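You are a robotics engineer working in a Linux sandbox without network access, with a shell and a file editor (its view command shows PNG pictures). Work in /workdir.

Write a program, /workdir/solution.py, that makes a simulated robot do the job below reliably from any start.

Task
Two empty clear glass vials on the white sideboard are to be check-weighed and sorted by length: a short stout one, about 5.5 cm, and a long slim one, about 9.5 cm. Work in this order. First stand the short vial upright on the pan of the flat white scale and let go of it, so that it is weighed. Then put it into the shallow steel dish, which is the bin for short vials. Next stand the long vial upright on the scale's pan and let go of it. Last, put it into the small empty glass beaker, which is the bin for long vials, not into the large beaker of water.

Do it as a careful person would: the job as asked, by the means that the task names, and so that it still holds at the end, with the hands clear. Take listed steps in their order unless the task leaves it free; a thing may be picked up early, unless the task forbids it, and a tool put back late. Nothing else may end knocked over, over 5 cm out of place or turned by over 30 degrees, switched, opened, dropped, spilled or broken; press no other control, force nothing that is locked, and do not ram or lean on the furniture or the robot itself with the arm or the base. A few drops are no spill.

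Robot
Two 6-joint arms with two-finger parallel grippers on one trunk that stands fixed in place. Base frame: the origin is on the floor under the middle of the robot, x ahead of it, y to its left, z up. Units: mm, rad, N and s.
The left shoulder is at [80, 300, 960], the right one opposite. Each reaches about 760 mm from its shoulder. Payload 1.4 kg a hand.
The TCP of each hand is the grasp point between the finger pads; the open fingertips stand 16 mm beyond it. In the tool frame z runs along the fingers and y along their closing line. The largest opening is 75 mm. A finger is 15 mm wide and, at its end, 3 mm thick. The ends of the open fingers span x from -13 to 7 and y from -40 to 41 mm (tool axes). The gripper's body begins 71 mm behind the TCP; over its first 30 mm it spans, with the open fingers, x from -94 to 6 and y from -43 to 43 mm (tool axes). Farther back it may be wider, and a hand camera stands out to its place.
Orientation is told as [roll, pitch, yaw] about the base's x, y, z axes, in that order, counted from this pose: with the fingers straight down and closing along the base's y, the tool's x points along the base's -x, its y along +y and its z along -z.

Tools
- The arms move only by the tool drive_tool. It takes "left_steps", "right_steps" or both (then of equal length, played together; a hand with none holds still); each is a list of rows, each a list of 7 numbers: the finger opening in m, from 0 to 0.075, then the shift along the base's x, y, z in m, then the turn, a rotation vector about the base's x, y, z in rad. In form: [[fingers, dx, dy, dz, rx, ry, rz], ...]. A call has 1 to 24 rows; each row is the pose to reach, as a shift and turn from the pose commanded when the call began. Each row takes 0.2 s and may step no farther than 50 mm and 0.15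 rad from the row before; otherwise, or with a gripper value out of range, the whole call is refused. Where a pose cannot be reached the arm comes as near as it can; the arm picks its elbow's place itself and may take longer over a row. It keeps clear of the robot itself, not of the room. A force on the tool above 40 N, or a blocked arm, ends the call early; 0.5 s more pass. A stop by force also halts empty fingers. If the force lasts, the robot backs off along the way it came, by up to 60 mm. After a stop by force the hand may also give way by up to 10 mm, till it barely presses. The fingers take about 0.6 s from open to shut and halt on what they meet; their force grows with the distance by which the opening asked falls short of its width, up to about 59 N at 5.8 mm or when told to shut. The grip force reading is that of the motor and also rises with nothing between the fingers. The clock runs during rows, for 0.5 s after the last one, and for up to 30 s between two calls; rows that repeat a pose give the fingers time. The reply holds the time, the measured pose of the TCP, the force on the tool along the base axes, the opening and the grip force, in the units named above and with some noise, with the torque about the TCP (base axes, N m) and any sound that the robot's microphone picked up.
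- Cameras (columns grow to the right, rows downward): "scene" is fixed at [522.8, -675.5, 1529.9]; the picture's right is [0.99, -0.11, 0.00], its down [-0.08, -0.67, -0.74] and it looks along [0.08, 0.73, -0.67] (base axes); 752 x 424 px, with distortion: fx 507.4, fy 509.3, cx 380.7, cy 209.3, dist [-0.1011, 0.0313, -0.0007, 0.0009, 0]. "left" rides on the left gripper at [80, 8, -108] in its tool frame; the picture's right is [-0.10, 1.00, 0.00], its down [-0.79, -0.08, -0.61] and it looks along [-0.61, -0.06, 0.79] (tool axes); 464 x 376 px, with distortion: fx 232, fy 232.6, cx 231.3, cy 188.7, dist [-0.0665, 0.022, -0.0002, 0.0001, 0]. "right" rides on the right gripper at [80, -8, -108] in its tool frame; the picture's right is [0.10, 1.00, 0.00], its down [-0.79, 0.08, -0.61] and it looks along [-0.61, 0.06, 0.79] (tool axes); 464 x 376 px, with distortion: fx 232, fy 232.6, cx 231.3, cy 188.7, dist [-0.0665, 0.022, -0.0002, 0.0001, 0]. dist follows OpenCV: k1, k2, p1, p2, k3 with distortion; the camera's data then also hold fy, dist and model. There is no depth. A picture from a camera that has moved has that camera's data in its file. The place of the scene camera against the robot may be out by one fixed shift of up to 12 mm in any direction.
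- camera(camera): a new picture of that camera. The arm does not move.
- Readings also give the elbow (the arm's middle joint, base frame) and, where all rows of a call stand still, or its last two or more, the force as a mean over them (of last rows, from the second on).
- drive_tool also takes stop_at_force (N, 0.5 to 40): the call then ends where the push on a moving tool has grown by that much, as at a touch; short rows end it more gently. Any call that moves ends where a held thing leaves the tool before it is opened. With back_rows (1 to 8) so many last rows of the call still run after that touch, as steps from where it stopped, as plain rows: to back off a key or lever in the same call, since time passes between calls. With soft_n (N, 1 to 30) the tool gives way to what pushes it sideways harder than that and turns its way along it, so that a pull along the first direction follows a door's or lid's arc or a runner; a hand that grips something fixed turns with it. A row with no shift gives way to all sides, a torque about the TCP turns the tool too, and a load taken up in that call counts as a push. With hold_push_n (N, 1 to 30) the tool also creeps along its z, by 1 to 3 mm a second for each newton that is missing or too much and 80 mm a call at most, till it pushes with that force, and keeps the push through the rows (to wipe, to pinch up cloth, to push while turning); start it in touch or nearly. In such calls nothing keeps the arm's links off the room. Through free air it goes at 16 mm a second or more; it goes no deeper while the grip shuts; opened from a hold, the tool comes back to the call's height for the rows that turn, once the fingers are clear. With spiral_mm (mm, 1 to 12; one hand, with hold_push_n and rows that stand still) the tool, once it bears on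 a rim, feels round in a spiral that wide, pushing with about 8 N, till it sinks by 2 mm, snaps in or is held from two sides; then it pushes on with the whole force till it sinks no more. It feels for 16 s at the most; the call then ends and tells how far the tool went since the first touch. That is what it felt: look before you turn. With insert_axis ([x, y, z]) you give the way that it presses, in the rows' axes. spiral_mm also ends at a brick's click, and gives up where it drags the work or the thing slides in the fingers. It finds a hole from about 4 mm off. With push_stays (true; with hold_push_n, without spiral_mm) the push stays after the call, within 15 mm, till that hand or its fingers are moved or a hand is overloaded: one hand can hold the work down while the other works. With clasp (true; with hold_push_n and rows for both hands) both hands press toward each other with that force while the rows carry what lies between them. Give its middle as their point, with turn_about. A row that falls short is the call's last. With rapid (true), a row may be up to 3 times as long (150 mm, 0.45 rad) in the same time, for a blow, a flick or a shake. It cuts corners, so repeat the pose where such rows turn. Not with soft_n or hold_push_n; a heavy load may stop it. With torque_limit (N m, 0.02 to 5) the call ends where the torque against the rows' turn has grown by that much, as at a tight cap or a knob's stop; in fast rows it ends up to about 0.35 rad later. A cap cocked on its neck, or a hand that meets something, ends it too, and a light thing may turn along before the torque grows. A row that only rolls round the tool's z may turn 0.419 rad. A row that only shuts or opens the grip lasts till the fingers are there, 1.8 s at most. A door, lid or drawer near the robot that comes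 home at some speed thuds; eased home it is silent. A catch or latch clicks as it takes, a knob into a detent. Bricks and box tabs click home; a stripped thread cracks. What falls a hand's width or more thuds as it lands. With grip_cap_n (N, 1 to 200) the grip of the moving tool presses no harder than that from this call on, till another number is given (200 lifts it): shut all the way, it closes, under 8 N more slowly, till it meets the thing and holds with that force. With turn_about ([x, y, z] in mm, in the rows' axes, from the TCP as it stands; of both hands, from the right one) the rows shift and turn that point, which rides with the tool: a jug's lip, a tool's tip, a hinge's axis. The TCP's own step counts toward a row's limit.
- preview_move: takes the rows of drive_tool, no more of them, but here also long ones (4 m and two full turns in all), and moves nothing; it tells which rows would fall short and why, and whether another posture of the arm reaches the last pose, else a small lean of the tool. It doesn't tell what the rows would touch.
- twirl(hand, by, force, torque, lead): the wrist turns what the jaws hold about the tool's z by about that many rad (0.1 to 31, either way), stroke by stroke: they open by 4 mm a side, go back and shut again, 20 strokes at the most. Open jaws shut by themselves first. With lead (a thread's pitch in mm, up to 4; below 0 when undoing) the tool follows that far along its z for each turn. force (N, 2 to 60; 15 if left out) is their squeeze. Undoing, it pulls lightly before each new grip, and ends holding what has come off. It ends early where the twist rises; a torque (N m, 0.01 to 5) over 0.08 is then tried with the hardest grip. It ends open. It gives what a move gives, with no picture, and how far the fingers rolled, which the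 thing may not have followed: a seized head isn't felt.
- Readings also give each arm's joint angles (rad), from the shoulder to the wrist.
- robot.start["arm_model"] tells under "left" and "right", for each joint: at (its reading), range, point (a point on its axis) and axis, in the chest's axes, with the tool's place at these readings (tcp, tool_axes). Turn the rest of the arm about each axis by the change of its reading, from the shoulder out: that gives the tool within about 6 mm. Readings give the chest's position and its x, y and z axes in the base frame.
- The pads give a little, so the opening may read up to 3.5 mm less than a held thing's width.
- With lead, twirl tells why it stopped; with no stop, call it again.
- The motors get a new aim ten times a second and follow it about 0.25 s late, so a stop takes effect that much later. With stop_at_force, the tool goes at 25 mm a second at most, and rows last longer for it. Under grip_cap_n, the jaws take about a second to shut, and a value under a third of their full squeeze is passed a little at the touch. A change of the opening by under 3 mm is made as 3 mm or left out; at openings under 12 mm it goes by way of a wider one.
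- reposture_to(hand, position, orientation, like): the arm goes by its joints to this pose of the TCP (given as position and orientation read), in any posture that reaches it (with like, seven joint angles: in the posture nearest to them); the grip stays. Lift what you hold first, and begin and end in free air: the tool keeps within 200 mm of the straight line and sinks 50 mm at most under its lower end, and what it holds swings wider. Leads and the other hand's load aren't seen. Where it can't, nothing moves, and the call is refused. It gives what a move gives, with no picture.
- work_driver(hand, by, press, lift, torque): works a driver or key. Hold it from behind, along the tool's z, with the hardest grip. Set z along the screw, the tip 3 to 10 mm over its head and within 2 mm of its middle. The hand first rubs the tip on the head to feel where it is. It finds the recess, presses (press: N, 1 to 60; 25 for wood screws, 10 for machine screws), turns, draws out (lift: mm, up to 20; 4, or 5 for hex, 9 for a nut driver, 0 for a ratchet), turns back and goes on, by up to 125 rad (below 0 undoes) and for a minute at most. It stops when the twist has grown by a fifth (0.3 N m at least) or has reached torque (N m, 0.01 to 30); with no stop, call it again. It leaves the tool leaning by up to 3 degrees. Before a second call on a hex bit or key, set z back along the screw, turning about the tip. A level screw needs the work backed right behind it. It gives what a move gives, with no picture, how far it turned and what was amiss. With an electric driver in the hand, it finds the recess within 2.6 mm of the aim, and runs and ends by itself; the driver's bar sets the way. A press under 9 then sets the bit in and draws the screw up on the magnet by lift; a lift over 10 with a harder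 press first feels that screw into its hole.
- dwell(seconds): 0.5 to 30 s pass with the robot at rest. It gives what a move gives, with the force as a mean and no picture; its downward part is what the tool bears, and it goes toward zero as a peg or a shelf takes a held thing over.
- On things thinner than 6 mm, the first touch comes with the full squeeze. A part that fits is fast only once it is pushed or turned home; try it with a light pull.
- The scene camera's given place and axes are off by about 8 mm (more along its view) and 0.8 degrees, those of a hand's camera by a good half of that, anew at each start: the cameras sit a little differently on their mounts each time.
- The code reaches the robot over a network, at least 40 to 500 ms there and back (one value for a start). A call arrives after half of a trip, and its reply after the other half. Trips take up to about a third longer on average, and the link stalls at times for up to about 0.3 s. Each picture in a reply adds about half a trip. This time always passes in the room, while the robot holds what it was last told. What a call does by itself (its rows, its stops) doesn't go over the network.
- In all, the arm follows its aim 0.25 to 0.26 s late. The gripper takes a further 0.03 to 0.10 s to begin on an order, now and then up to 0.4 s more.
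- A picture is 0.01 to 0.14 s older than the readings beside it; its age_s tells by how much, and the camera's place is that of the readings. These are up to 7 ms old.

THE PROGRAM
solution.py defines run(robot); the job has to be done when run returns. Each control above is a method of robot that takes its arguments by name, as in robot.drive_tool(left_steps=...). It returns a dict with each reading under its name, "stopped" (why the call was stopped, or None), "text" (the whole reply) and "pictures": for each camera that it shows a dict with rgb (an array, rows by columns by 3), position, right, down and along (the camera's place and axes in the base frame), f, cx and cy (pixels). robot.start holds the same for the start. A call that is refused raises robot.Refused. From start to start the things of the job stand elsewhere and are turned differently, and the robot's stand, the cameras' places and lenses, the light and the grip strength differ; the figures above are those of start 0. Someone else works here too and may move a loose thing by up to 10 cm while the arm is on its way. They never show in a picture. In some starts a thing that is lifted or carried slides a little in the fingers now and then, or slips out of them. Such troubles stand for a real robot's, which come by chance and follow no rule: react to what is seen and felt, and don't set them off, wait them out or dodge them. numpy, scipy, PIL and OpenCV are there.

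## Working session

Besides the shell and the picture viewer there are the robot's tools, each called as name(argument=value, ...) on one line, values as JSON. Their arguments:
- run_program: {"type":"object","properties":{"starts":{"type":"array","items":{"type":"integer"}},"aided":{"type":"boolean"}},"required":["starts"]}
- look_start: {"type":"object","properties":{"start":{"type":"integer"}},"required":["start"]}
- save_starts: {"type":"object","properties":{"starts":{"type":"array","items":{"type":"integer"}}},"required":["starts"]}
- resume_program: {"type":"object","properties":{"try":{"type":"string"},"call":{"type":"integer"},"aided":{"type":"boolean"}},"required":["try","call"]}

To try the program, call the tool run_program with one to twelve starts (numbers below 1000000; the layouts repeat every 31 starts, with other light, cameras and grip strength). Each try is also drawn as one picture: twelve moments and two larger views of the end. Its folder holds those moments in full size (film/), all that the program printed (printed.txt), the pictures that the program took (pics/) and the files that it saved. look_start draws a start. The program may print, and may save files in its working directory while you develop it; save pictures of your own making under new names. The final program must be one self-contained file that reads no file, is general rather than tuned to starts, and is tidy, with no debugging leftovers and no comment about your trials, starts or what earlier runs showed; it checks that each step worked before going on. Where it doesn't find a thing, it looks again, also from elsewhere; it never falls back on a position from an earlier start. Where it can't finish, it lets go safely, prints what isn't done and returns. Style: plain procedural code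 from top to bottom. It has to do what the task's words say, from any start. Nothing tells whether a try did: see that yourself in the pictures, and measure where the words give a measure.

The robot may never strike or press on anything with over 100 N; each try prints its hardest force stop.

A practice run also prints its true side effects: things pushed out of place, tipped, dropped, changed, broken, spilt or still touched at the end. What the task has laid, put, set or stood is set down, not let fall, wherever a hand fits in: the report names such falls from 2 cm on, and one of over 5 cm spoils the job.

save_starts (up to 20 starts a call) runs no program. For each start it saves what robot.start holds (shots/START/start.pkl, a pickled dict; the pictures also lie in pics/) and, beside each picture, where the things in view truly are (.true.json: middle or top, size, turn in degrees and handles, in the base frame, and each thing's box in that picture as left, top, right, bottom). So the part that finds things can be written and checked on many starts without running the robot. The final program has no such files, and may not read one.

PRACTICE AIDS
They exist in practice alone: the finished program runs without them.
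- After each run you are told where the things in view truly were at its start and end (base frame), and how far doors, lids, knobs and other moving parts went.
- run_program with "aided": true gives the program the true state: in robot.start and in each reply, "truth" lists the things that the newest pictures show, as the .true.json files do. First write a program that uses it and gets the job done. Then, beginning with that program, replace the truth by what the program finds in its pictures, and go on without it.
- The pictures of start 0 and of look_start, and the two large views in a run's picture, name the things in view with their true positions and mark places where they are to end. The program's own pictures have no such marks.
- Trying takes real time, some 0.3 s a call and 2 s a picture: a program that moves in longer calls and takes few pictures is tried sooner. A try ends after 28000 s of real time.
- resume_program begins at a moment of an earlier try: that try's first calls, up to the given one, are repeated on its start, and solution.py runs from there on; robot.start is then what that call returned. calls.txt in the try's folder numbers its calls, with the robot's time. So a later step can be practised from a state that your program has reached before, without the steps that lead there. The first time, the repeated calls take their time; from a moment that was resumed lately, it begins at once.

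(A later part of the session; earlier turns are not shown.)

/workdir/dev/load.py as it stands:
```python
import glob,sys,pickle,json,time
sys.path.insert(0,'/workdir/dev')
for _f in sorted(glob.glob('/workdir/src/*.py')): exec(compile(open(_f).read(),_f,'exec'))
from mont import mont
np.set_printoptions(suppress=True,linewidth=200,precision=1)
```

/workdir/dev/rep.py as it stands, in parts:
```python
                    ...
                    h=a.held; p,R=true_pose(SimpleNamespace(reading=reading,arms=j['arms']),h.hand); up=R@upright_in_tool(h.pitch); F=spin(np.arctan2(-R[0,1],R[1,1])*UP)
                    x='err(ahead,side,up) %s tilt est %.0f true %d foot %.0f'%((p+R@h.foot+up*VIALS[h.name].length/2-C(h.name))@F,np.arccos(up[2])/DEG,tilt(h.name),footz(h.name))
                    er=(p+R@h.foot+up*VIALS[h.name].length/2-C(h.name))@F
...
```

run_program(starts=[41,49,9,0,2,48,52,53], aided=true)

```text
start 41: the program ran to its end; ended at 229 s after 126 calls; force stops 0; side effects: none; picture: runs/016_start41/film.png
truly, at the start (base frame, mm): short glass vial middle [607.0, 83.0, 827.0], turned 119.0 degrees; kitchen scale pan top [648.0, -70.0, 818.0], turned -90.0 degrees; return dish top [624.0, 188.0, 804.0], turned -5.0 degrees; slim glass vial middle [549.0, -190.0, 847.0], turned 121.0 degrees; small beaker middle [653.0, -295.0, 836.0], turned 89.0 degrees; kitchen scale tare button middle [544.0, -125.0, 819.0], slid to -0.0 (shut 0.0, open 2.0); steel dish middle [624.0, 188.0, 811.0], turned -5.0 degrees; cleaner lid middle [646.0, 400.0, 918.0], turned to -0.0 degrees (shut 0.0, open 105.0); ultrasonic cleaner middle [650.0, 400.0, 857.0], turned -90.0 degrees; citrus stock bottle middle [680.0, -390.0, 862.0], turned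 -90.0 degrees; stock bottle cap middle [680.0, -390.0, 918.0], turned -90.0 degrees; kitchen scale middle [630.0, -70.0, 809.0], turned -90.0 degrees; amber stock bottle middle [680.0, -490.0, 862.0], turned -90.0 degrees; stock bottle cap middle [680.0, -490.0, 918.0], turned -90.0 degrees; large beaker middle [600.0, 590.0, 862.0], turned -90.0 degrees; ultrasonic cleaner cord middle [830.0, 267.0, 824.0]
truly, at the end (base frame, mm): short glass vial middle [622.0, 191.0, 831.0], turned 167.0 degrees; kitchen scale pan top [648.0, -70.0, 818.0], turned -90.0 degrees; return dish top [624.0, 188.0, 804.0], turned -5.0 degrees; slim glass vial middle [659.0, -298.0, 850.0], turned 87.0 degrees; small beaker middle [653.0, -295.0, 836.0], turned 89.0 degrees; cleaner lid middle [646.0, 400.0, 918.0], turned to -0.0 degrees (shut 0.0, open 105.0); stock bottle cap middle [680.0, -390.0, 918.0], turned -90.0 degrees; ultrasonic cleaner middle [650.0, 400.0, 857.0], turned -90.0 degrees; stock bottle cap middle [680.0, -490.0, 918.0], turned -90.0 degrees; citrus stock bottle middle [680.0, -390.0, 862.0], turned -90.0 degrees; kitchen scale tare button middle [544.0, -125.0, 819.0], slid to -0.0 (shut 0.0, open 2.0); large beaker middle [600.0, 590.0, 862.0], turned -90.0 degrees; steel dish middle [624.0, 188.0, 811.0], turned -5.0 degrees; amber stock bottle middle [680.0, -490.0, 862.0], turned -90.0 degrees; kitchen scale middle [630.0, -70.0, 809.0], turned -90.0 degrees
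truly, parts that move: kitchen scale tare button slides from 0 (shut) to 2 (open) mm: -0 at the start, -0 to -0 on the way, -0 at the end; cleaner lid turns from 0 (shut) to 105 (open) degrees: -0 at the start, -0 to -0 on the way, -0 at the end; top sideboard drawer slides from 0 (shut) to 308 (open) mm: 0 at the start, 0 to 0 on the way, 0 at the end; cleaner start button slides from 0 (shut) to 2 (open) mm: -0 at the start, -0 to -0 on the way, -0 at the end; middle sideboard drawer slides from 0 (shut) to 308 (open) mm: 0 at the start, 0 to 0 on the way, 0 at the end
Done: both vials are weighed and sorted.

start 49: the program ran to its end; ended at 305 s after 155 calls; force stops 0; side effects: none; picture: runs/016_start49/film.png
truly, at the start (base frame, mm): short glass vial middle [607.0, 2.0, 827.0], turned -32.0 degrees; kitchen scale pan top [698.0, -120.0, 818.0], turned -90.0 degrees; return dish top [689.0, 146.0, 804.0], turned -73.0 degrees; slim glass vial middle [667.0, -294.0, 847.0], turned 12.0 degrees; small beaker middle [804.0, -334.0, 836.0], turned 101.0 degrees; cleaner lid middle [696.0, 350.0, 918.0], turned to -0.0 degrees (shut 0.0, open 105.0); ultrasonic cleaner middle [700.0, 350.0, 857.0], turned -90.0 degrees; steel dish middle [689.0, 146.0, 811.0], turned -73.0 degrees; kitchen scale middle [680.0, -120.0, 809.0], turned -90.0 degrees; large beaker middle [650.0, 540.0, 862.0], turned -90.0 degrees; citrus stock bottle middle [730.0, -440.0, 862.0], turned -90.0 degrees; stock bottle cap middle [730.0, -440.0, 918.0], turned -90.0 degrees; amber stock bottle middle [730.0, -540.0, 862.0], turned -90.0 degrees; stock bottle cap middle [730.0, -540.0, 918.0], turned -90.0 degrees; top sideboard drawer middle [662.0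, -50.0, 630.0], slid to 0.0 (shut 0.0, open 308.0)
truly, at the end (base frame, mm): short glass vial middle [703.0, 144.0, 831.0], turned -54.0 degrees; kitchen scale pan top [698.0, -120.0, 818.0], turned -90.0 degrees; return dish top [689.0, 146.0, 804.0], turned -73.0 degrees; slim glass vial middle [809.0, -336.0, 850.0], turned -3.0 degrees; small beaker middle [804.0, -334.0, 836.0], turned 101.0 degrees; cleaner lid middle [696.0, 350.0, 918.0], turned to -0.0 degrees (shut 0.0, open 105.0); kitchen scale tare button middle [594.0, -175.0, 819.0], slid to -0.0 (shut 0.0, open 2.0); ultrasonic cleaner middle [700.0, 350.0, 857.0], turned -90.0 degrees; large beaker middle [650.0, 540.0, 862.0], turned -90.0 degrees; stock bottle cap middle [730.0, -440.0, 918.0], turned -90.0 degrees; citrus stock bottle middle [730.0, -440.0, 862.0], turned -90.0 degrees; stock bottle cap middle [730.0, -540.0, 918.0], turned -90.0 degrees; amber stock bottle middle [730.0, -540.0, 862.0], turned -90.0 degrees; steel dish middle [689.0, 146.0, 811.0], turned -73.0 degrees; kitchen scale middle [680.0, -120.0, 809.0], turned -90.0 degrees
truly, parts that move: cleaner lid turns from 0 (shut) to 105 (open) degrees: -0 at the start, -0 to -0 on the way, -0 at the end; top sideboard drawer slides from 0 (shut) to 308 (open) mm: 0 at the start, 0 to 0 on the way, 0 at the end; cleaner start button slides from 0 (shut) to 2 (open) mm: -0 at the start, -0 to -0 on the way, -0 at the end; kitchen scale tare button slides from 0 (shut) to 2 (open) mm: -0 at the start, -0 to -0 on the way, -0 at the end; middle sideboard drawer slides from 0 (shut) to 308 (open) mm: 0 at the start, 0 to 0 on the way, 0 at the end
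Done: both vials are weighed and sorted.

start 9: the program ran to its end; ended at 244 s after 125 calls; force stops 0; side effects: none; picture: runs/016_start9/film.png
truly, at the start (base frame, mm): short glass vial middle [553.0, 66.0, 827.0], turned -105.0 degrees; kitchen scale pan top [648.0, -70.0, 818.0], turned -90.0 degrees; return dish top [538.0, 209.0, 804.0], turned 163.0 degrees; slim glass vial middle [585.0, -313.0, 847.0], turned -99.0 degrees; small beaker middle [801.0, -235.0, 836.0], turned 44.0 degrees; steel dish middle [538.0, 209.0, 811.0], turned 163.0 degrees; kitchen scale tare button middle [544.0, -125.0, 819.0], slid to -0.0 (shut 0.0, open 2.0); cleaner lid middle [646.0, 400.0, 918.0], turned to -0.0 degrees (shut 0.0, open 105.0); ultrasonic cleaner middle [650.0, 400.0, 857.0], turned -90.0 degrees; citrus stock bottle middle [680.0, -390.0, 862.0], turned -90.0 degrees; stock bottle cap middle [680.0, -390.0, 918.0], turned -90.0 degrees; kitchen scale middle [630.0, -70.0, 809.0], turned -90.0 degrees; amber stock bottle middle [680.0, -490.0, 862.0], turned -90.0 degrees; stock bottle cap middle [680.0, -490.0, 918.0], turned -90.0 degrees; large beaker middle [600.0, 590.0, 862.0], turned -90.0 degrees; ultrasonic cleaner cord middle [830.0, 267.0, 824.0]
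truly, at the end (base frame, mm): short glass vial middle [544.0, 209.0, 831.0], turned -116.0 degrees; kitchen scale pan top [648.0, -70.0, 818.0], turned -90.0 degrees; return dish top [538.0, 209.0, 804.0], turned 163.0 degrees; slim glass vial middle [804.0, -236.0, 850.0], turned -84.0 degrees; small beaker middle [801.0, -235.0, 836.0], turned 44.0 degrees; cleaner lid middle [646.0, 400.0, 918.0], turned to -0.0 degrees (shut 0.0, open 105.0); steel dish middle [538.0, 209.0, 811.0], turned 163.0 degrees; stock bottle cap middle [680.0, -390.0, 918.0], turned -90.0 degrees; ultrasonic cleaner middle [650.0, 400.0, 857.0], turned -90.0 degrees; stock bottle cap middle [680.0, -490.0, 918.0], turned -90.0 degrees; citrus stock bottle middle [680.0, -390.0, 862.0], turned -90.0 degrees; kitchen scale tare button middle [544.0, -125.0, 819.0], slid to -0.0 (shut 0.0, open 2.0); large beaker middle [600.0, 590.0, 862.0], turned -90.0 degrees; amber stock bottle middle [680.0, -490.0, 862.0], turned -90.0 degrees; kitchen scale middle [630.0, -70.0, 809.0], turned -90.0 degrees
truly, parts that move: kitchen scale tare button slides from 0 (shut) to 2 (open) mm: -0 at the start, -0 to -0 on the way, -0 at the end; cleaner lid turns from 0 (shut) to 105 (open) degrees: -0 at the start, -0 to -0 on the way, -0 at the end; cleaner start button slides from 0 (shut) to 2 (open) mm: -0 at the start, -0 to -0 on the way, -0 at the end; top sideboard drawer slides from 0 (shut) to 308 (open) mm: 0 at the start, 0 to 0 on the way, 0 at the end
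Done: both vials are weighed and sorted.

start 0: the program ran to its end; ended at 296 s after 128 calls; force stops 0; side effects: none; picture: runs/016_start0/film.png
truly, at the start (base frame, mm): short glass vial middle [497.0, 131.0, 827.0], turned -144.0 degrees; kitchen scale pan top [648.0, -120.0, 818.0], turned -90.0 degrees; return dish top [620.0, 125.0, 804.0], turned -173.0 degrees; slim glass vial middle [538.0, -237.0, 847.0], turned -39.0 degrees; small beaker middle [790.0, -280.0, 836.0], turned -175.0 degrees; cleaner start button middle [577.0, 350.0, 839.0], slid to -0.0 (shut 0.0, open 2.0); kitchen scale tare button middle [544.0, -175.0, 819.0], slid to -0.0 (shut 0.0, open 2.0); cleaner lid middle [646.0, 350.0, 918.0], turned to -0.0 degrees (shut 0.0, open 105.0); ultrasonic cleaner middle [650.0, 350.0, 857.0], turned -90.0 degrees; steel dish middle [620.0, 125.0, 811.0], turned -173.0 degrees; kitchen scale middle [630.0, -120.0, 809.0], turned -90.0 degrees; citrus stock bottle middle [680.0, -440.0, 862.0], turned -90.0 degrees; stock bottle cap middle [680.0, -440.0, 918.0], turned -90.0 degrees; large beaker middle [600.0, 540.0, 862.0], turned -90.0 degrees; amber stock bottle middle [680.0, -540.0, 862.0], turned -90.0 degrees; stock bottle cap middle [680.0, -540.0, 918.0], turned -90.0 degrees
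truly, at the end (base frame, mm): short glass vial middle [584.0, 124.0, 831.0], turned -140.0 degrees; kitchen scale pan top [648.0, -120.0, 818.0], turned -90.0 degrees; return dish top [620.0, 125.0, 804.0], turned -173.0 degrees; slim glass vial middle [785.0, -284.0, 850.0], turned -46.0 degrees; small beaker middle [790.0, -282.0, 836.0], turned -175.0 degrees; cleaner lid middle [646.0, 350.0, 918.0], turned to -0.0 degrees (shut 0.0, open 105.0); kitchen scale tare button middle [544.0, -175.0, 819.0], slid to -0.0 (shut 0.0, open 2.0); ultrasonic cleaner middle [650.0, 350.0, 857.0], turned -90.0 degrees; stock bottle cap middle [680.0, -440.0, 918.0], turned -90.0 degrees; large beaker middle [600.0, 540.0, 862.0], turned -90.0 degrees; citrus stock bottle middle [680.0, -440.0, 862.0], turned -90.0 degrees; stock bottle cap middle [680.0, -540.0, 918.0], turned -90.0 degrees; amber stock bottle middle [680.0, -540.0, 862.0], turned -90.0 degrees; steel dish middle [620.0, 125.0, 811.0], turned -173.0 degrees; kitchen scale middle [630.0, -120.0, 809.0], turned -90.0 degrees
truly, parts that move: cleaner start button slides from 0 (shut) to 2 (open) mm: -0 at the start, -0 to -0 on the way, -0 at the end; kitchen scale tare button slides from 0 (shut) to 2 (open) mm: -0 at the start, -0 to -0 on the way, -0 at the end; cleaner lid turns from 0 (shut) to 105 (open) degrees: -0 at the start, -0 to -0 on the way, -0 at the end; top sideboard drawer slides from 0 (shut) to 308 (open) mm: 0 at the start, 0 to 0 on the way, 0 at the end
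Done: both vials are weighed and sorted.

start 2: the program ran to its end; ended at 251 s after 127 calls; force stops 0; side effects: none; picture: runs/016_start2/film.png
truly, at the start (base frame, mm): short glass vial middle [650.0, 92.0, 827.0], turned -12.0 degrees; kitchen scale pan top [648.0, -20.0, 818.0], turned -90.0 degrees; return dish top [616.0, 253.0, 804.0], turned 83.0 degrees; slim glass vial middle [513.0, -245.0, 847.0], turned -162.0 degrees; small beaker middle [613.0, -157.0, 836.0], turned 65.0 degrees; steel dish middle [616.0, 253.0, 811.0], turned 83.0 degrees; kitchen scale tare button middle [544.0, -75.0, 819.0], slid to -0.0 (shut 0.0, open 2.0); cleaner lid middle [646.0, 450.0, 918.0], turned to -0.0 degrees (shut 0.0, open 105.0); ultrasonic cleaner middle [650.0, 450.0, 857.0], turned -90.0 degrees; stock bottle cap middle [680.0, -440.0, 918.0], turned -90.0 degrees; kitchen scale middle [630.0, -20.0, 809.0], turned -90.0 degrees; large beaker middle [600.0, 640.0, 862.0], turned -90.0 degrees; top sideboard drawer middle [612.0, 50.0, 630.0], slid to 0.0 (shut 0.0, open 308.0); ultrasonic cleaner cord middle [830.0, 317.0, 824.0]
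truly, at the end (base frame, mm): short glass vial middle [617.0, 255.0, 831.0], turned -5.0 degrees; kitchen scale pan top [648.0, -20.0, 818.0], turned -90.0 degrees; return dish top [616.0, 253.0, 804.0], turned 83.0 degrees; slim glass vial middle [616.0, -159.0, 850.0], turned -166.0 degrees; small beaker middle [614.0, -158.0, 836.0], turned 64.0 degrees; cleaner lid middle [646.0, 450.0, 918.0], turned to -0.0 degrees (shut 0.0, open 105.0); stock bottle cap middle [680.0, -340.0, 918.0], turned -90.0 degrees; stock bottle cap middle [680.0, -440.0, 918.0], turned -90.0 degrees; ultrasonic cleaner middle [650.0, 450.0, 857.0], turned -90.0 degrees; steel dish middle [616.0, 253.0, 811.0], turned 83.0 degrees; citrus stock bottle middle [680.0, -340.0, 862.0], turned -90.0 degrees; amber stock bottle middle [680.0, -440.0, 862.0], turned -90.0 degrees; kitchen scale tare button middle [544.0, -75.0, 819.0], slid to -0.0 (shut 0.0, open 2.0); large beaker middle [600.0, 640.0, 862.0], turned -90.0 degrees
truly, parts that move: kitchen scale tare button slides from 0 (shut) to 2 (open) mm: -0 at the start, -0 to -0 on the way, -0 at the end; cleaner lid turns from 0 (shut) to 105 (open) degrees: -0 at the start, -0 to -0 on the way, -0 at the end; top sideboard drawer slides from 0 (shut) to 308 (open) mm: 0 at the start, 0 to 0 on the way, 0 at the end; cleaner start button slides from 0 (shut) to 2 (open) mm: -0 at the start, -0 to -0 on the way, -0 at the end
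Done: both vials are weighed and sorted.

start 48: the program ran to its end; ended at 291 s after 126 calls; force stops 0; side effects: none; picture: runs/016_start48/film.png
truly, at the start (base frame, mm): short glass vial middle [538.0, -17.0, 827.0], turned -173.0 degrees; kitchen scale pan top [698.0, -70.0, 818.0], turned -90.0 degrees; return dish top [568.0, 212.0, 804.0], turned 91.0 degrees; slim glass vial middle [610.0, -253.0, 847.0], turned -48.0 degrees; small beaker middle [764.0, -258.0, 836.0], turned -57.0 degrees; steel dish middle [568.0, 212.0, 811.0], turned 91.0 degrees; kitchen scale tare button middle [594.0, -125.0, 819.0], slid to -0.0 (shut 0.0, open 2.0); cleaner lid middle [696.0, 400.0, 918.0], turned to -0.0 degrees (shut 0.0, open 105.0); ultrasonic cleaner middle [700.0, 400.0, 857.0], turned -90.0 degrees; citrus stock bottle middle [730.0, -390.0, 862.0], turned -90.0 degrees; stock bottle cap middle [730.0, -390.0, 918.0], turned -90.0 degrees; kitchen scale middle [680.0, -70.0, 809.0], turned -90.0 degrees; amber stock bottle middle [730.0, -490.0, 862.0], turned -90.0 degrees; large beaker middle [650.0, 590.0, 862.0], turned -90.0 degrees
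truly, at the end (base frame, mm): short glass vial middle [553.0, 195.0, 831.0], turned -133.0 degrees; kitchen scale pan top [698.0, -70.0, 818.0], turned -90.0 degrees; return dish top [568.0, 212.0, 804.0], turned 91.0 degrees; slim glass vial middle [767.0, -258.0, 850.0], turned -56.0 degrees; small beaker middle [764.0, -258.0, 836.0], turned -57.0 degrees; steel dish middle [568.0, 212.0, 811.0], turned 91.0 degrees; cleaner lid middle [696.0, 400.0, 918.0], turned to -0.0 degrees (shut 0.0, open 105.0); ultrasonic cleaner middle [700.0, 400.0, 857.0], turned -90.0 degrees; stock bottle cap middle [730.0, -390.0, 918.0], turned -90.0 degrees; kitchen scale tare button middle [594.0, -125.0, 819.0], slid to -0.0 (shut 0.0, open 2.0); stock bottle cap middle [730.0, -490.0, 918.0], turned -90.0 degrees; citrus stock bottle middle [730.0, -390.0, 862.0], turned -90.0 degrees; large beaker middle [650.0, 590.0, 862.0], turned -90.0 degrees; amber stock bottle middle [730.0, -490.0, 862.0], turned -90.0 degrees
truly, parts that move: kitchen scale tare button slides from 0 (shut) to 2 (open) mm: -0 at the start, -0 to -0 on the way, -0 at the end; cleaner lid turns from 0 (shut) to 105 (open) degrees: -0 at the start, -0 to -0 on the way, -0 at the end; cleaner start button slides from 0 (shut) to 2 (open) mm: -0 at the start, -0 to -0 on the way, -0 at the end; top sideboard drawer slides from 0 (shut) to 308 (open) mm: 0 at the start, 0 to 0 on the way, 0 at the end
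Done: both vials are weighed and sorted.

start 52: the program ran to its end; ended at 247 s after 123 calls; force stops 0; side effects: none; picture: runs/016_start52/film.png
truly, at the start (base frame, mm): short glass vial middle [632.0, 135.0, 827.0], turned 104.0 degrees; kitchen scale pan top [648.0, -20.0, 818.0], turned -90.0 degrees; return dish top [631.0, 220.0, 804.0], turned -177.0 degrees; slim glass vial middle [590.0, -234.0, 847.0], turned -125.0 degrees; small beaker middle [708.0, -175.0, 836.0], turned 50.0 degrees; steel dish middle [631.0, 220.0, 811.0], turned -177.0 degrees; kitchen scale tare button middle [544.0, -75.0, 819.0], slid to -0.0 (shut 0.0, open 2.0); citrus stock bottle middle [680.0, -340.0, 862.0], turned -90.0 degrees; stock bottle cap middle [680.0, -340.0, 918.0], turned -90.0 degrees; cleaner lid middle [646.0, 450.0, 918.0], turned to -0.0 degrees (shut 0.0, open 105.0); ultrasonic cleaner middle [650.0, 450.0, 857.0], turned -90.0 degrees; stock bottle cap middle [680.0, -440.0, 918.0], turned -90.0 degrees; kitchen scale middle [630.0, -20.0, 809.0], turned -90.0 degrees; large beaker middle [600.0, 640.0, 862.0], turned -90.0 degrees; top sideboard drawer middle [612.0, 50.0, 630.0], slid to 0.0 (shut 0.0, open 308.0); ultrasonic cleaner cord middle [830.0, 317.0, 824.0]
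truly, at the end (base frame, mm): short glass vial middle [637.0, 222.0, 831.0], turned 143.0 degrees; kitchen scale pan top [648.0, -20.0, 818.0], turned -90.0 degrees; return dish top [631.0, 220.0, 804.0], turned -177.0 degrees; slim glass vial middle [711.0, -177.0, 850.0], turned -120.0 degrees; small beaker middle [708.0, -175.0, 836.0], turned 50.0 degrees; cleaner lid middle [646.0, 450.0, 918.0], turned to -0.0 degrees (shut 0.0, open 105.0); stock bottle cap middle [680.0, -340.0, 918.0], turned -90.0 degrees; stock bottle cap middle [680.0, -440.0, 918.0], turned -90.0 degrees; ultrasonic cleaner middle [650.0, 450.0, 857.0], turned -90.0 degrees; citrus stock bottle middle [680.0, -340.0, 862.0], turned -90.0 degrees; amber stock bottle middle [680.0, -440.0, 862.0], turned -90.0 degrees; steel dish middle [631.0, 220.0, 811.0], turned -177.0 degrees; kitchen scale tare button middle [544.0, -75.0, 819.0], slid to -0.0 (shut 0.0, open 2.0); large beaker middle [600.0, 640.0, 862.0], turned -90.0 degrees
truly, parts that move: kitchen scale tare button slides from 0 (shut) to 2 (open) mm: -0 at the start, -0 to -0 on the way, -0 at the end; cleaner lid turns from 0 (shut) to 105 (open) degrees: -0 at the start, -0 to -0 on the way, -0 at the end; top sideboard drawer slides from 0 (shut) to 308 (open) mm: 0 at the start, 0 to 0 on the way, 0 at the end; cleaner start button slides from 0 (shut) to 2 (open) mm: -0 at the start, -0 to -0 on the way, -0 at the end
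Done: both vials are weighed and sorted.

start 53: the program ran to its end; ended at 263 s after 142 calls; force stops 0; side effects: none; picture: runs/016_start53/film.png
truly, at the start (base frame, mm): short glass vial middle [539.0, 95.0, 827.0], turned 179.0 degrees; kitchen scale pan top [648.0, -70.0, 818.0], turned -90.0 degrees; return dish top [638.0, 91.0, 804.0], turned 172.0 degrees; slim glass vial middle [476.0, -80.0, 847.0], turned 16.0 degrees; small beaker middle [583.0, -233.0, 836.0], turned -118.0 degrees; kitchen scale tare button middle [544.0, -125.0, 819.0], slid to -0.0 (shut 0.0, open 2.0); cleaner lid middle [646.0, 400.0, 918.0], turned to -0.0 degrees (shut 0.0, open 105.0); ultrasonic cleaner middle [650.0, 400.0, 857.0], turned -90.0 degrees; citrus stock bottle middle [680.0, -390.0, 862.0], turned -90.0 degrees; steel dish middle [638.0, 91.0, 811.0], turned 172.0 degrees; kitchen scale middle [630.0, -70.0, 809.0], turned -90.0 degrees; amber stock bottle middle [680.0, -490.0, 862.0], turned -90.0 degrees; stock bottle cap middle [680.0, -490.0, 918.0], turned -90.0 degrees; large beaker middle [600.0, 590.0, 862.0], turned -90.0 degrees; ultrasonic cleaner cord middle [830.0, 267.0, 824.0]; top sideboard drawer middle [612.0, 0.0, 630.0], slid to 0.0 (shut 0.0, open 308.0)
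truly, at the end (base frame, mm): short glass vial middle [640.0, 93.0, 831.0], turned 172.0 degrees; kitchen scale pan top [648.0, -70.0, 818.0], turned -90.0 degrees; return dish top [638.0, 91.0, 804.0], turned 172.0 degrees; slim glass vial middle [587.0, -234.0, 850.0], turned 6.0 degrees; small beaker middle [583.0, -233.0, 836.0], turned -118.0 degrees; cleaner lid middle [646.0, 400.0, 918.0], turned to -0.0 degrees (shut 0.0, open 105.0); stock bottle cap middle [680.0, -390.0, 918.0], turned -90.0 degrees; ultrasonic cleaner middle [650.0, 400.0, 857.0], turned -90.0 degrees; stock bottle cap middle [680.0, -490.0, 918.0], turned -90.0 degrees; citrus stock bottle middle [680.0, -390.0, 862.0], turned -90.0 degrees; kitchen scale tare button middle [544.0, -125.0, 819.0], slid to -0.0 (shut 0.0, open 2.0); large beaker middle [600.0, 590.0, 862.0], turned -90.0 degrees; amber stock bottle middle [680.0, -490.0, 862.0], turned -90.0 degrees; steel dish middle [638.0, 91.0, 811.0], turned 172.0 degrees; kitchen scale middle [630.0, -70.0, 809.0], turned -90.0 degrees
truly, parts that move: kitchen scale tare button slides from 0 (shut) to 2 (open) mm: -0 at the start, -0 to -0 on the way, -0 at the end; cleaner lid turns from 0 (shut) to 105 (open) degrees: -0 at the start, -0 to -0 on the way, -0 at the end; top sideboard drawer slides from 0 (shut) to 308 (open) mm: 0 at the start, 0 to 0 on the way, 0 at the end; cleaner start button slides from 0 (shut) to 2 (open) mm: -0 at the start, -0 to -0 on the way, -0 at the end
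Done: both vials are weighed and sorted.
```

```bash
cd /workdir; python3 dev/rep.py 1 runs/016_start* | grep -v "vial shifts.*take/close_on/set_fingers\|foot 818->818 tilt [012]->0\|foot 804->804\|shifts.*back_off/set_fingers" | sed 's/err(ahead,side,up)/e/; s/ vial//' | cut -c1-130
```

```text
== 016_start0 OK t0/0 128 calls r0/2 r0/1 r0/1 r2/4
   122 lower_into_beaker right -> True  e [ 1.3  0.7 -1.2] tilt est 3 true 4 foot 805-beaker [-6.1 -2.8]
   123 release long foot 805->803 tilt 4->0
== 016_start2 OK t0/0 127 calls r0/1 r0/1 r0/1 r7/1
   121 lower_into_beaker right -> True  e [ 0.5 -0.5  0.7] tilt est 1 true 1 foot 810-beaker [ 0.7 -1.2]
   122 release long foot 810->803 tilt 1->0
== 016_start41 OK t0/0 126 calls r0/1 r0/5 r0/2 r10/1
   117 relocate beaker -> True  err [  0.9 -13.5] score 0.58
   120 lower_into_beaker right -> True  e [-4.   1.  -0.9] tilt est 0 true 1 foot 813-beaker [ 4. -3.]
   121 release long foot 813->803 tilt 1->1
== 016_start48 OK t0/0 126 calls weak0.17 r0/2 r0/1 r0/2 r8/2
   24 sight short -> ([ 0.1 -0.7  0. ] 0.17)  err [-0.   5.5]
   73 relocate dish -> True  err [-4.   8.5] 1° score 0.72
   86 take  -> {hand=right width=23.0 pitch=0.93 foot=[43.2  0.  34. ]}  e [9.6 1.7 8.5] tilt est 0 true 1 foot 816
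   87 update_grip  -> None  e [9.6 1.8 1. ] tilt est 0 true 1 foot 816
   91 update_grip  -> None  e [12.2  5.6 -1.6] tilt est 1 true 1 foot 838
   91 update_lean  -> None  e [12.2  5.6 -1.6] tilt est 1 true 1 foot 838
   91 hover scale -> [697.8 -67.3 818.    0.    0.3  52.   -0.5]  e [12.2  5.6 -1.6] tilt est 1 true 1 foot 838
   95 feel_down right -> True  e [11.2  5.5 -1.1] tilt est 1 true 2 foot 818
   100 sight long -> ([ 0.9 -2.1  0. ] 0.27)  err [8.  9.3]
   120 lower_into_beaker right -> True  e [ 2.   1.1 -0.2] tilt est 3 true 2 foot 811-beaker [ 0.9 -1.1]
   121 release long foot 811->803 tilt 2->0
== 016_start49 OK t0/0 155 calls r0/0 r0/9 r0/0 r10/11
   30 take  -> {hand=right width=20.5 pitch=0.87 foot=[27.6  0.  23.3]}  e [ 0.6 -0.6 17.6] tilt est 0 true 14 foot 807
   31 update_grip  -> None  e [ 0.5 -0.6  7.1] tilt est 0 true 14 foot 807
   35 update_grip  -> None  e [ 0.3 -4.1  6. ] tilt est 1 true 16 foot 830
   61 find_vial short -> 0.27  err [-0.7 -0.6] tilt 0 upright
   68 find_vial short -> 0.29  err [-0.7 -0.6] tilt 0 upright
   75 find_vial short -> 0.28  err [ 0.8 -2.1] tilt 0 upright
   82 find_vial short -> 0.24  err [-2.2  1.4] tilt 0 upright
   95 update_grip  -> None  e [-9.6  1.3  0.3] tilt est 11 true 10 foot 821
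   95 update_lean  -> None  e [-9.6  1.3  0.3] tilt est 10 true 10 foot 821
   95 hover dish -> [690.  148.5 804.   -0.2  -0.2  52.    3.5]  e [-9.6  1.3  0.3] tilt est 10 true 10 foot 821
   99 feel_down left -> True  e [-10.5   1.5   0.6] tilt est 9 true 9 foot 804
   146 relocate beaker -> True  err [  6.5 -10. ] score 0.71
   149 lower_into_beaker right -> True  e [ 0.2 -4.1  0.1] tilt est 11 true 11 foot 813-beaker [-3.9 -2.2]
   150 release long foot 813->803 tilt 11->2
== 016_start52 OK t0/0 123 calls r0/1 r0/2 r0/1 r6/4
   117 lower_into_beaker right -> True  e [-0.2  1.9 -1. ] tilt est 3 true 4 foot 809-beaker [-1.5 -2.8]
   118 release long foot 809->803 tilt 4->0
== 016_start53 OK t0/0 142 calls r0/1 r0/1 NO:take weak0.17 r0/2 r12/0
   76 relocate long -> True  err [9.8 9. ] score 0.33
   76 spot right long -> True  err [9.8 9. ]
   78 sight long -> ([ 2.6 -4.6 -0. ] 0.22)  err [9.8 9. ]
   80 sight long -> ([-1.5  2.6  0. ] 0.31)  err [12.4  4.4]
   84 take  -> None  
   90 find_vial long -> 0.2  err [6.4 3.5] tilt 0 upright
   92 sight long -> ([-0.8  1.3 -0. ] 0.17)  err [6.4 3.5]
   103 update_grip  -> None  e [10.7 -2.1 -1.1] tilt est 1 true 1 foot 841
   103 update_lean  -> None  e [10.7 -2.1 -1.1] tilt est 2 true 1 foot 841
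   103 hover scale -> [648.9 -73.8 818.    0.    0.4  52.   -0.5]  e [10.7 -2.1 -1.1] tilt est 2 true 1 foot 841
   110 feel_down right -> True  e [ 9.2 -0.9 -1.4] tilt est 1 true 2 foot 818
   133 relocate beaker -> True  err [  1.3 -14. ] score 0.50
   136 lower_into_beaker right -> True  e [ 0.1 -1.2  0.3] tilt est 1 true 0 foot 815-beaker [ 2.9 -1.4]
   137 release long foot 815->803 tilt 0->0
== 016_start9 OK t0/0 125 calls r0/1 r0/3 r0/1 r8/15
   119 lower_into_beaker right -> True  e [ 4.2 -1.4 -1.1] tilt est 15 true 15 foot 811-beaker [-8.1 -1.3]
   120 release long foot 811->803 tilt 15->3
```

```bash
cd /workdir && wc -l src/*.py && cat src/00_head.py src/10_arm.py
```

```text
   60 src/00_head.py
  184 src/10_arm.py
   82 src/20_cam.py
  325 src/30_find.py
  113 src/35_cal.py
  324 src/40_plan.py
  367 src/50_job.py
 1455 total
"""Check-weigh two glass vials and sort them by length.

The hand cameras survey the sideboard, which also calibrates each hand.  Every vial is then taken
from the side, stood on the scale, let go, taken again and set into its bin.  Lengths are in mm and
angles in rad; places are in the base frame unless a comment says otherwise.
"""
import re
from types import SimpleNamespace

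import cv2
import numpy as np
from scipy import ndimage
from scipy.optimize import least_squares
from scipy.spatial.transform import Rotation

DEG = np.pi / 180
UP = np.array([0.0, 0.0, 1.0])
HANDS = ("left", "right")
OTHER = {"left": "right", "right": "left"}
SIDE = {"left": 1, "right": -1}

# The furniture and the things on it.
TABLE_Z, TABLE_DEPTH = 800.0, 412.0
FRONT_NEAREST, FRONT_FARTHEST = 400.0, 620.0  # the range in which the sideboard's front edge is sought
PAN_Z, PAN_AHEAD = 818.0, 18.0
DISH_FLOOR_Z, DISH_RIM_Z = 804.0, 822.0
BEAKER_FLOOR_Z, BEAKER_RIM_Z, BEAKER_RADIUS = 803.0, 872.0, 25.5
VIALS = {
    "short vial": SimpleNamespace(width=21.0, shoulder=45.0, length=55.0, tipping=21 * DEG, grips=(27.0, 32.0, 37.0)),
    "long vial": SimpleNamespace(width=18.0, shoulder=85.5, length=94.0, tipping=10.5 * DEG, grips=(57.0, 70.0)),
}
STEPS = (("short vial", "scale"), ("short vial", "dish"), ("long vial", "scale"), ("long vial", "beaker"))
# Upright prisms that the hands keep clear of: half length, half width, rounding, top.
SHAPES = {
    "scale": (92, 67, 18, PAN_Z + 2),
    "cleaner": (66, 90, 12, 925),
    "bottle": (0, 0, 31, 927),
    "second bottle": (0, 0, 31, 927),
    "dish": (70, 50, 0, DISH_RIM_Z),
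    "beaker": (0, 0, 30, BEAKER_RIM_Z),
    "long vial": (0, 0, 13, TABLE_Z + 94),
    "short vial": (0, 0, 15, TABLE_Z + 55),
}
CLUTTER = {"bottle", "second bottle"}  # against these, clear glass is hard to make out

# The arm.
SHOULDER_Z, UPPER_ARM, FOREARM, ELBOW_BEND, WRIST_LINK = 960.0, 264.0, 252.2, 0.2402, 73.9
WRIST_IN_TOOL = np.array([-43.5, 0.0, -166.5])
JOINT_LOW = np.array([-2.5, -1.53, 0.03, -1.53, -1.53, -2.05])
JOINT_HIGH = np.array([2.5, 2.05, 3.05, 1.53, 1.53, 2.05])
JOINT_SAG = np.array([0.0, 0.75, 1.0, 0.0, 0.0, 0.0]) * DEG  # how far the joints usually lie from their readings
JOINT_SCATTER = np.array([0.6, 0.4, 0.5, 3.5, 3.5, 3.5]) * DEG
FINGERS_DOWN = np.diag([-1.0, 1.0, -1.0])
CAMERA_LEVEL = 52.4 * DEG  # the pitch at which a hand camera looks level
WIDE_OPEN, NARROW_OPEN = 75.0, 52.0
ASTRIDE = 66.0  # the opening over a lying vial
GRIP_FORCE = 25
STAND_OFF = 55.0
LIFT = 26.0  # how far a carried vial's foot stays above what it is taken from or brought to
IMPOSSIBLE = 100.0
# ---------------------------------------------------------------- kinematics and motion

def heading(angle):
    """Level unit vector(s) at an angle from the base's x."""
    return np.stack([np.cos(angle), np.sin(angle), np.zeros(np.shape(angle))], -1)


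def spin(rotvec):
    return Rotation.from_rotvec(rotvec).as_matrix()


def turn_between(start, end):
    return Rotation.from_matrix(end @ start.T).as_rotvec()


def tool_axes(pitch, yaw):
    """Axes of a tool that points along yaw, raised by pitch from straight down, closing level."""
    pitch, yaw = np.broadcast_arrays(pitch, yaw)
    sin, cos, ahead = np.sin(pitch)[..., None], np.cos(pitch)[..., None], heading(yaw)
    return np.stack([-cos * ahead - sin * UP, heading(yaw + np.pi / 2), sin * ahead - cos * UP], -1)


def arm_foot(hand):
    return np.array([60.0, 300.0 * SIDE[hand], 0.0])


def bearing(origin, point):
    offset = np.asarray(point)[..., :2] - origin[:2]
    return np.arctan2(offset[..., 1], offset[..., 0])


def joint_angles(hand, position, axes, offsets=0.0):
    """Joint readings for tool pose(s), and the reach that is left there (below 0: out of reach)."""
    wrist = position + axes @ WRIST_IN_TOOL - arm_foot(hand)
    swing = np.arctan2(wrist[..., 1], wrist[..., 0])
    along, across = (np.einsum("...i,...ij->...j", heading(a), axes) for a in (swing, swing + np.pi / 2))
    slope = np.arctan2(along[..., 2], axes[..., 2, 2]) % (2 * np.pi)
    out = np.hypot(wrist[..., 0], wrist[..., 1]) - 20 - WRIST_LINK * np.sin(slope)
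    rise = wrist[..., 2] - SHOULDER_Z - WRIST_LINK * np.cos(slope)
    span = np.hypot(out, rise)
    bend = np.arccos(np.clip((span ** 2 - UPPER_ARM ** 2 - FOREARM ** 2) / (2 * UPPER_ARM * FOREARM), -1, 1))
    shoulder = np.arctan2(out, rise) - np.arctan2(FOREARM * np.sin(bend), UPPER_ARM + FOREARM * np.cos(bend))
    elbow = bend + ELBOW_BEND
    joints = np.stack([swing, shoulder, elbow, slope - shoulder - elbow,
                       np.arcsin(across[..., 2]), np.arctan2(across[..., 0], across[..., 1])], -1) - offsets
    to_stops = np.minimum(joints - JOINT_LOW, JOINT_HIGH - joints).min(-1)
    return joints, np.minimum(UPPER_ARM + FOREARM - span, 200 * to_stops)


def tool_pose(hand, joints):
    swing, shoulder, elbow, wrist, sideways, roll = joints
    slopes = np.array([shoulder, shoulder + elbow - ELBOW_BEND, shoulder + elbow + wrist])
    links = np.array([UPPER_ARM, FOREARM, WRIST_LINK])
    centre = (arm_foot(hand) + (20 + links @ np.sin(slopes)) * heading(swing)
              + (SHOULDER_Z + links @ np.cos(slopes)) * UP)
    axes = tool_axes(np.pi - slopes[2], swing) @ spin([-sideways, 0, 0]) @ spin([0, 0, roll])
    return centre - axes @ WRIST_IN_TOOL, axes


def read_pose(job, hand):
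    """The tool's pose as the motors tell it."""
    axes = Rotation.from_euler("xyz", job.reading[hand + "_orientation"]).as_matrix() @ FINGERS_DOWN
    return np.array(job.reading[hand + "_position"], float), axes


def read_joints(job, hand):
    return joint_angles(hand, *read_pose(job, hand))[0]


def corrected_pose(arm, joints, offsets):
    """Where the tool is when its joints lie off their readings.  At the arm's first pose its place reads true."""
    position, axes = tool_pose(arm.hand, joints + offsets)
    return position + anchor_shift(arm, offsets), axes


def anchor_shift(arm, offsets):
    return tool_pose(arm.hand, arm.first_joints)[0] - tool_pose(arm.hand, arm.first_joints + offsets)[0]


def true_pose(job, hand):
    return corrected_pose(job.arms[hand], read_joints(job, hand), job.arms[hand].offsets)


def solve(job, hand, position, axes):
    """The joint readings at true pose(s) of the tool, and the reach that is left there."""
    arm = job.arms[hand]
    return joint_angles(hand, position - anchor_shift(arm, arm.offsets), axes, arm.offsets)


def between(poses, step):
    """The poses along straight lines through the given ones, at most a step apart."""
    positions, turned = [], []
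    for (start, start_axes), (end, end_axes) in zip(poses, poses[1:]):
        turn = turn_between(start_axes, end_axes)
        count = int(max(np.linalg.norm(end - start) / step, np.linalg.norm(turn) / min(0.1, step / 200))) + 1
        for share in np.arange(1, count + 1) / count:
            positions.append(start + share * (end - start))
            turned.append(spin(share * turn) @ start_axes)
    return np.array(positions), np.array(turned)


def play(job, hand, aims, **options):
    """Send poses to the arm as rows, and keep track of its aim.  Tells whether all of them were played."""
    arm = job.arms[hand]
    for first in range(0, len(aims), 24):
        batch = aims[first:first + 24]
        rows = [[arm.opening / 1000, *((position - arm.aim[0]) / 1000).tolist(),
                 *turn_between(arm.aim[1], axes).tolist()] for position, axes in batch]
        job.reading = job.robot.drive_tool(**{hand + "_steps": rows}, **options)
        short = re.search(r"out of reach.*?\(row (\d+).*?short by ([\d.]+) mm", job.reading["text"])
        if job.reading["stopped"]:
            arm.aim, arm.way = read_pose(job, hand), np.zeros(6)
        elif short and float(short[2]) < 1:
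            arm.aim = batch[int(short[1]) - 1][0], read_pose(job, hand)[1]
        elif "out of reach" in job.reading["text"]:
            joints = read_joints(job, hand)
            arm.aim = tool_pose(hand, joints + friction_lag(joints, arm.way))
        else:
            arm.aim = batch[-1]
            continue
        return False
    return True


def friction_lag(joints, way):
    """How far friction keeps the joints behind their aim, for their ways of turning from -1 to 1."""
    band = np.array([0.12, 0.45 + 0.6 * np.sin(max(joints[1], 0)), 0.45, 0.35, 0.3, 0.3])
    return (band * way - [0, 0.1, 0.12, 0.05, 0, 0]) * DEG


def paced(path, step):
    """A path of joint angles, split up so that no joint turns fast and the arm comes to rest gently."""
    rows = [path[0]]
    for start, end in zip(path, path[1:]):
        count = int(abs(end - start).max() / (step * DEG / 5)) + 1
        rows += list(np.linspace(start, end, count + 1)[1:])
    return rows[1:-1] + [rows[-2] + share * (rows[-1] - rows[-2]) for share in (0.55, 0.85, 1)]


def move(job, hand, poses, step=30.0):
    """Take the tool through true poses, leading each joint by what its friction holds it back."""
    arm = job.arms[hand]
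    joints = read_joints(job, hand)
    surplus = joint_angles(hand, *arm.aim)[0] - joints - friction_lag(joints, arm.way)
    aims, last = [], arm.aim
    path = solve(job, hand, *between([true_pose(job, hand)] + poses, step))[0]
    for wanted in paced([joints, *path], step):
        way = np.clip(arm.way + (wanted - joints) / (0.3 * DEG), -1, 1)
        surplus *= np.exp(-np.linalg.norm(wanted - joints) / (12 * DEG) - 1.5 * abs(way - arm.way).max())
        joints, arm.way = wanted, way
        aim = tool_pose(hand, joints + friction_lag(joints, way) + surplus)
        if np.linalg.norm(aim[0] - last[0]) > 48 or np.linalg.norm(turn_between(last[1], aim[1])) > 0.14:
            aims += zip(*between([last, aim], 30))
        else:
            aims.append(aim)
        last = aim
    return play(job, hand, aims + [last])


def nudge(job, hand, shift):
    """Shift the arm's aim a little, without a lead for friction."""
    position, axes = job.arms[hand].aim
    return play(job, hand, [(position + share * np.clip(shift, -9, 9), axes) for share in (0.6, 1, 1)])


def settle(job, hand, position):
    """Nudge the tool sideways and down onto a place that it has come near.  Gives the shift that remains.

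    Friction makes small moves along the arm or upward erratic, so these are left out.
    """
    across = heading(bearing(arm_foot(hand), position) + np.pi / 2)
    for _ in range(3):
        error = position - true_pose(job, hand)[0]
        if abs(error @ across) < 2 and error[2] > -3:
            break
        nudge(job, hand, (error @ across) * across + min(error[2], 0) * UP)
    return position - true_pose(job, hand)[0]


def set_fingers(job, hand, opening, rows=2, **options):
    """Change the opening with the arm at rest.  Gives the width that the fingers reach."""
    job.arms[hand].opening = float(opening)
    play(job, hand, [job.arms[hand].aim] * rows, **options)
    return job.reading[hand + "_grip_width"]
```

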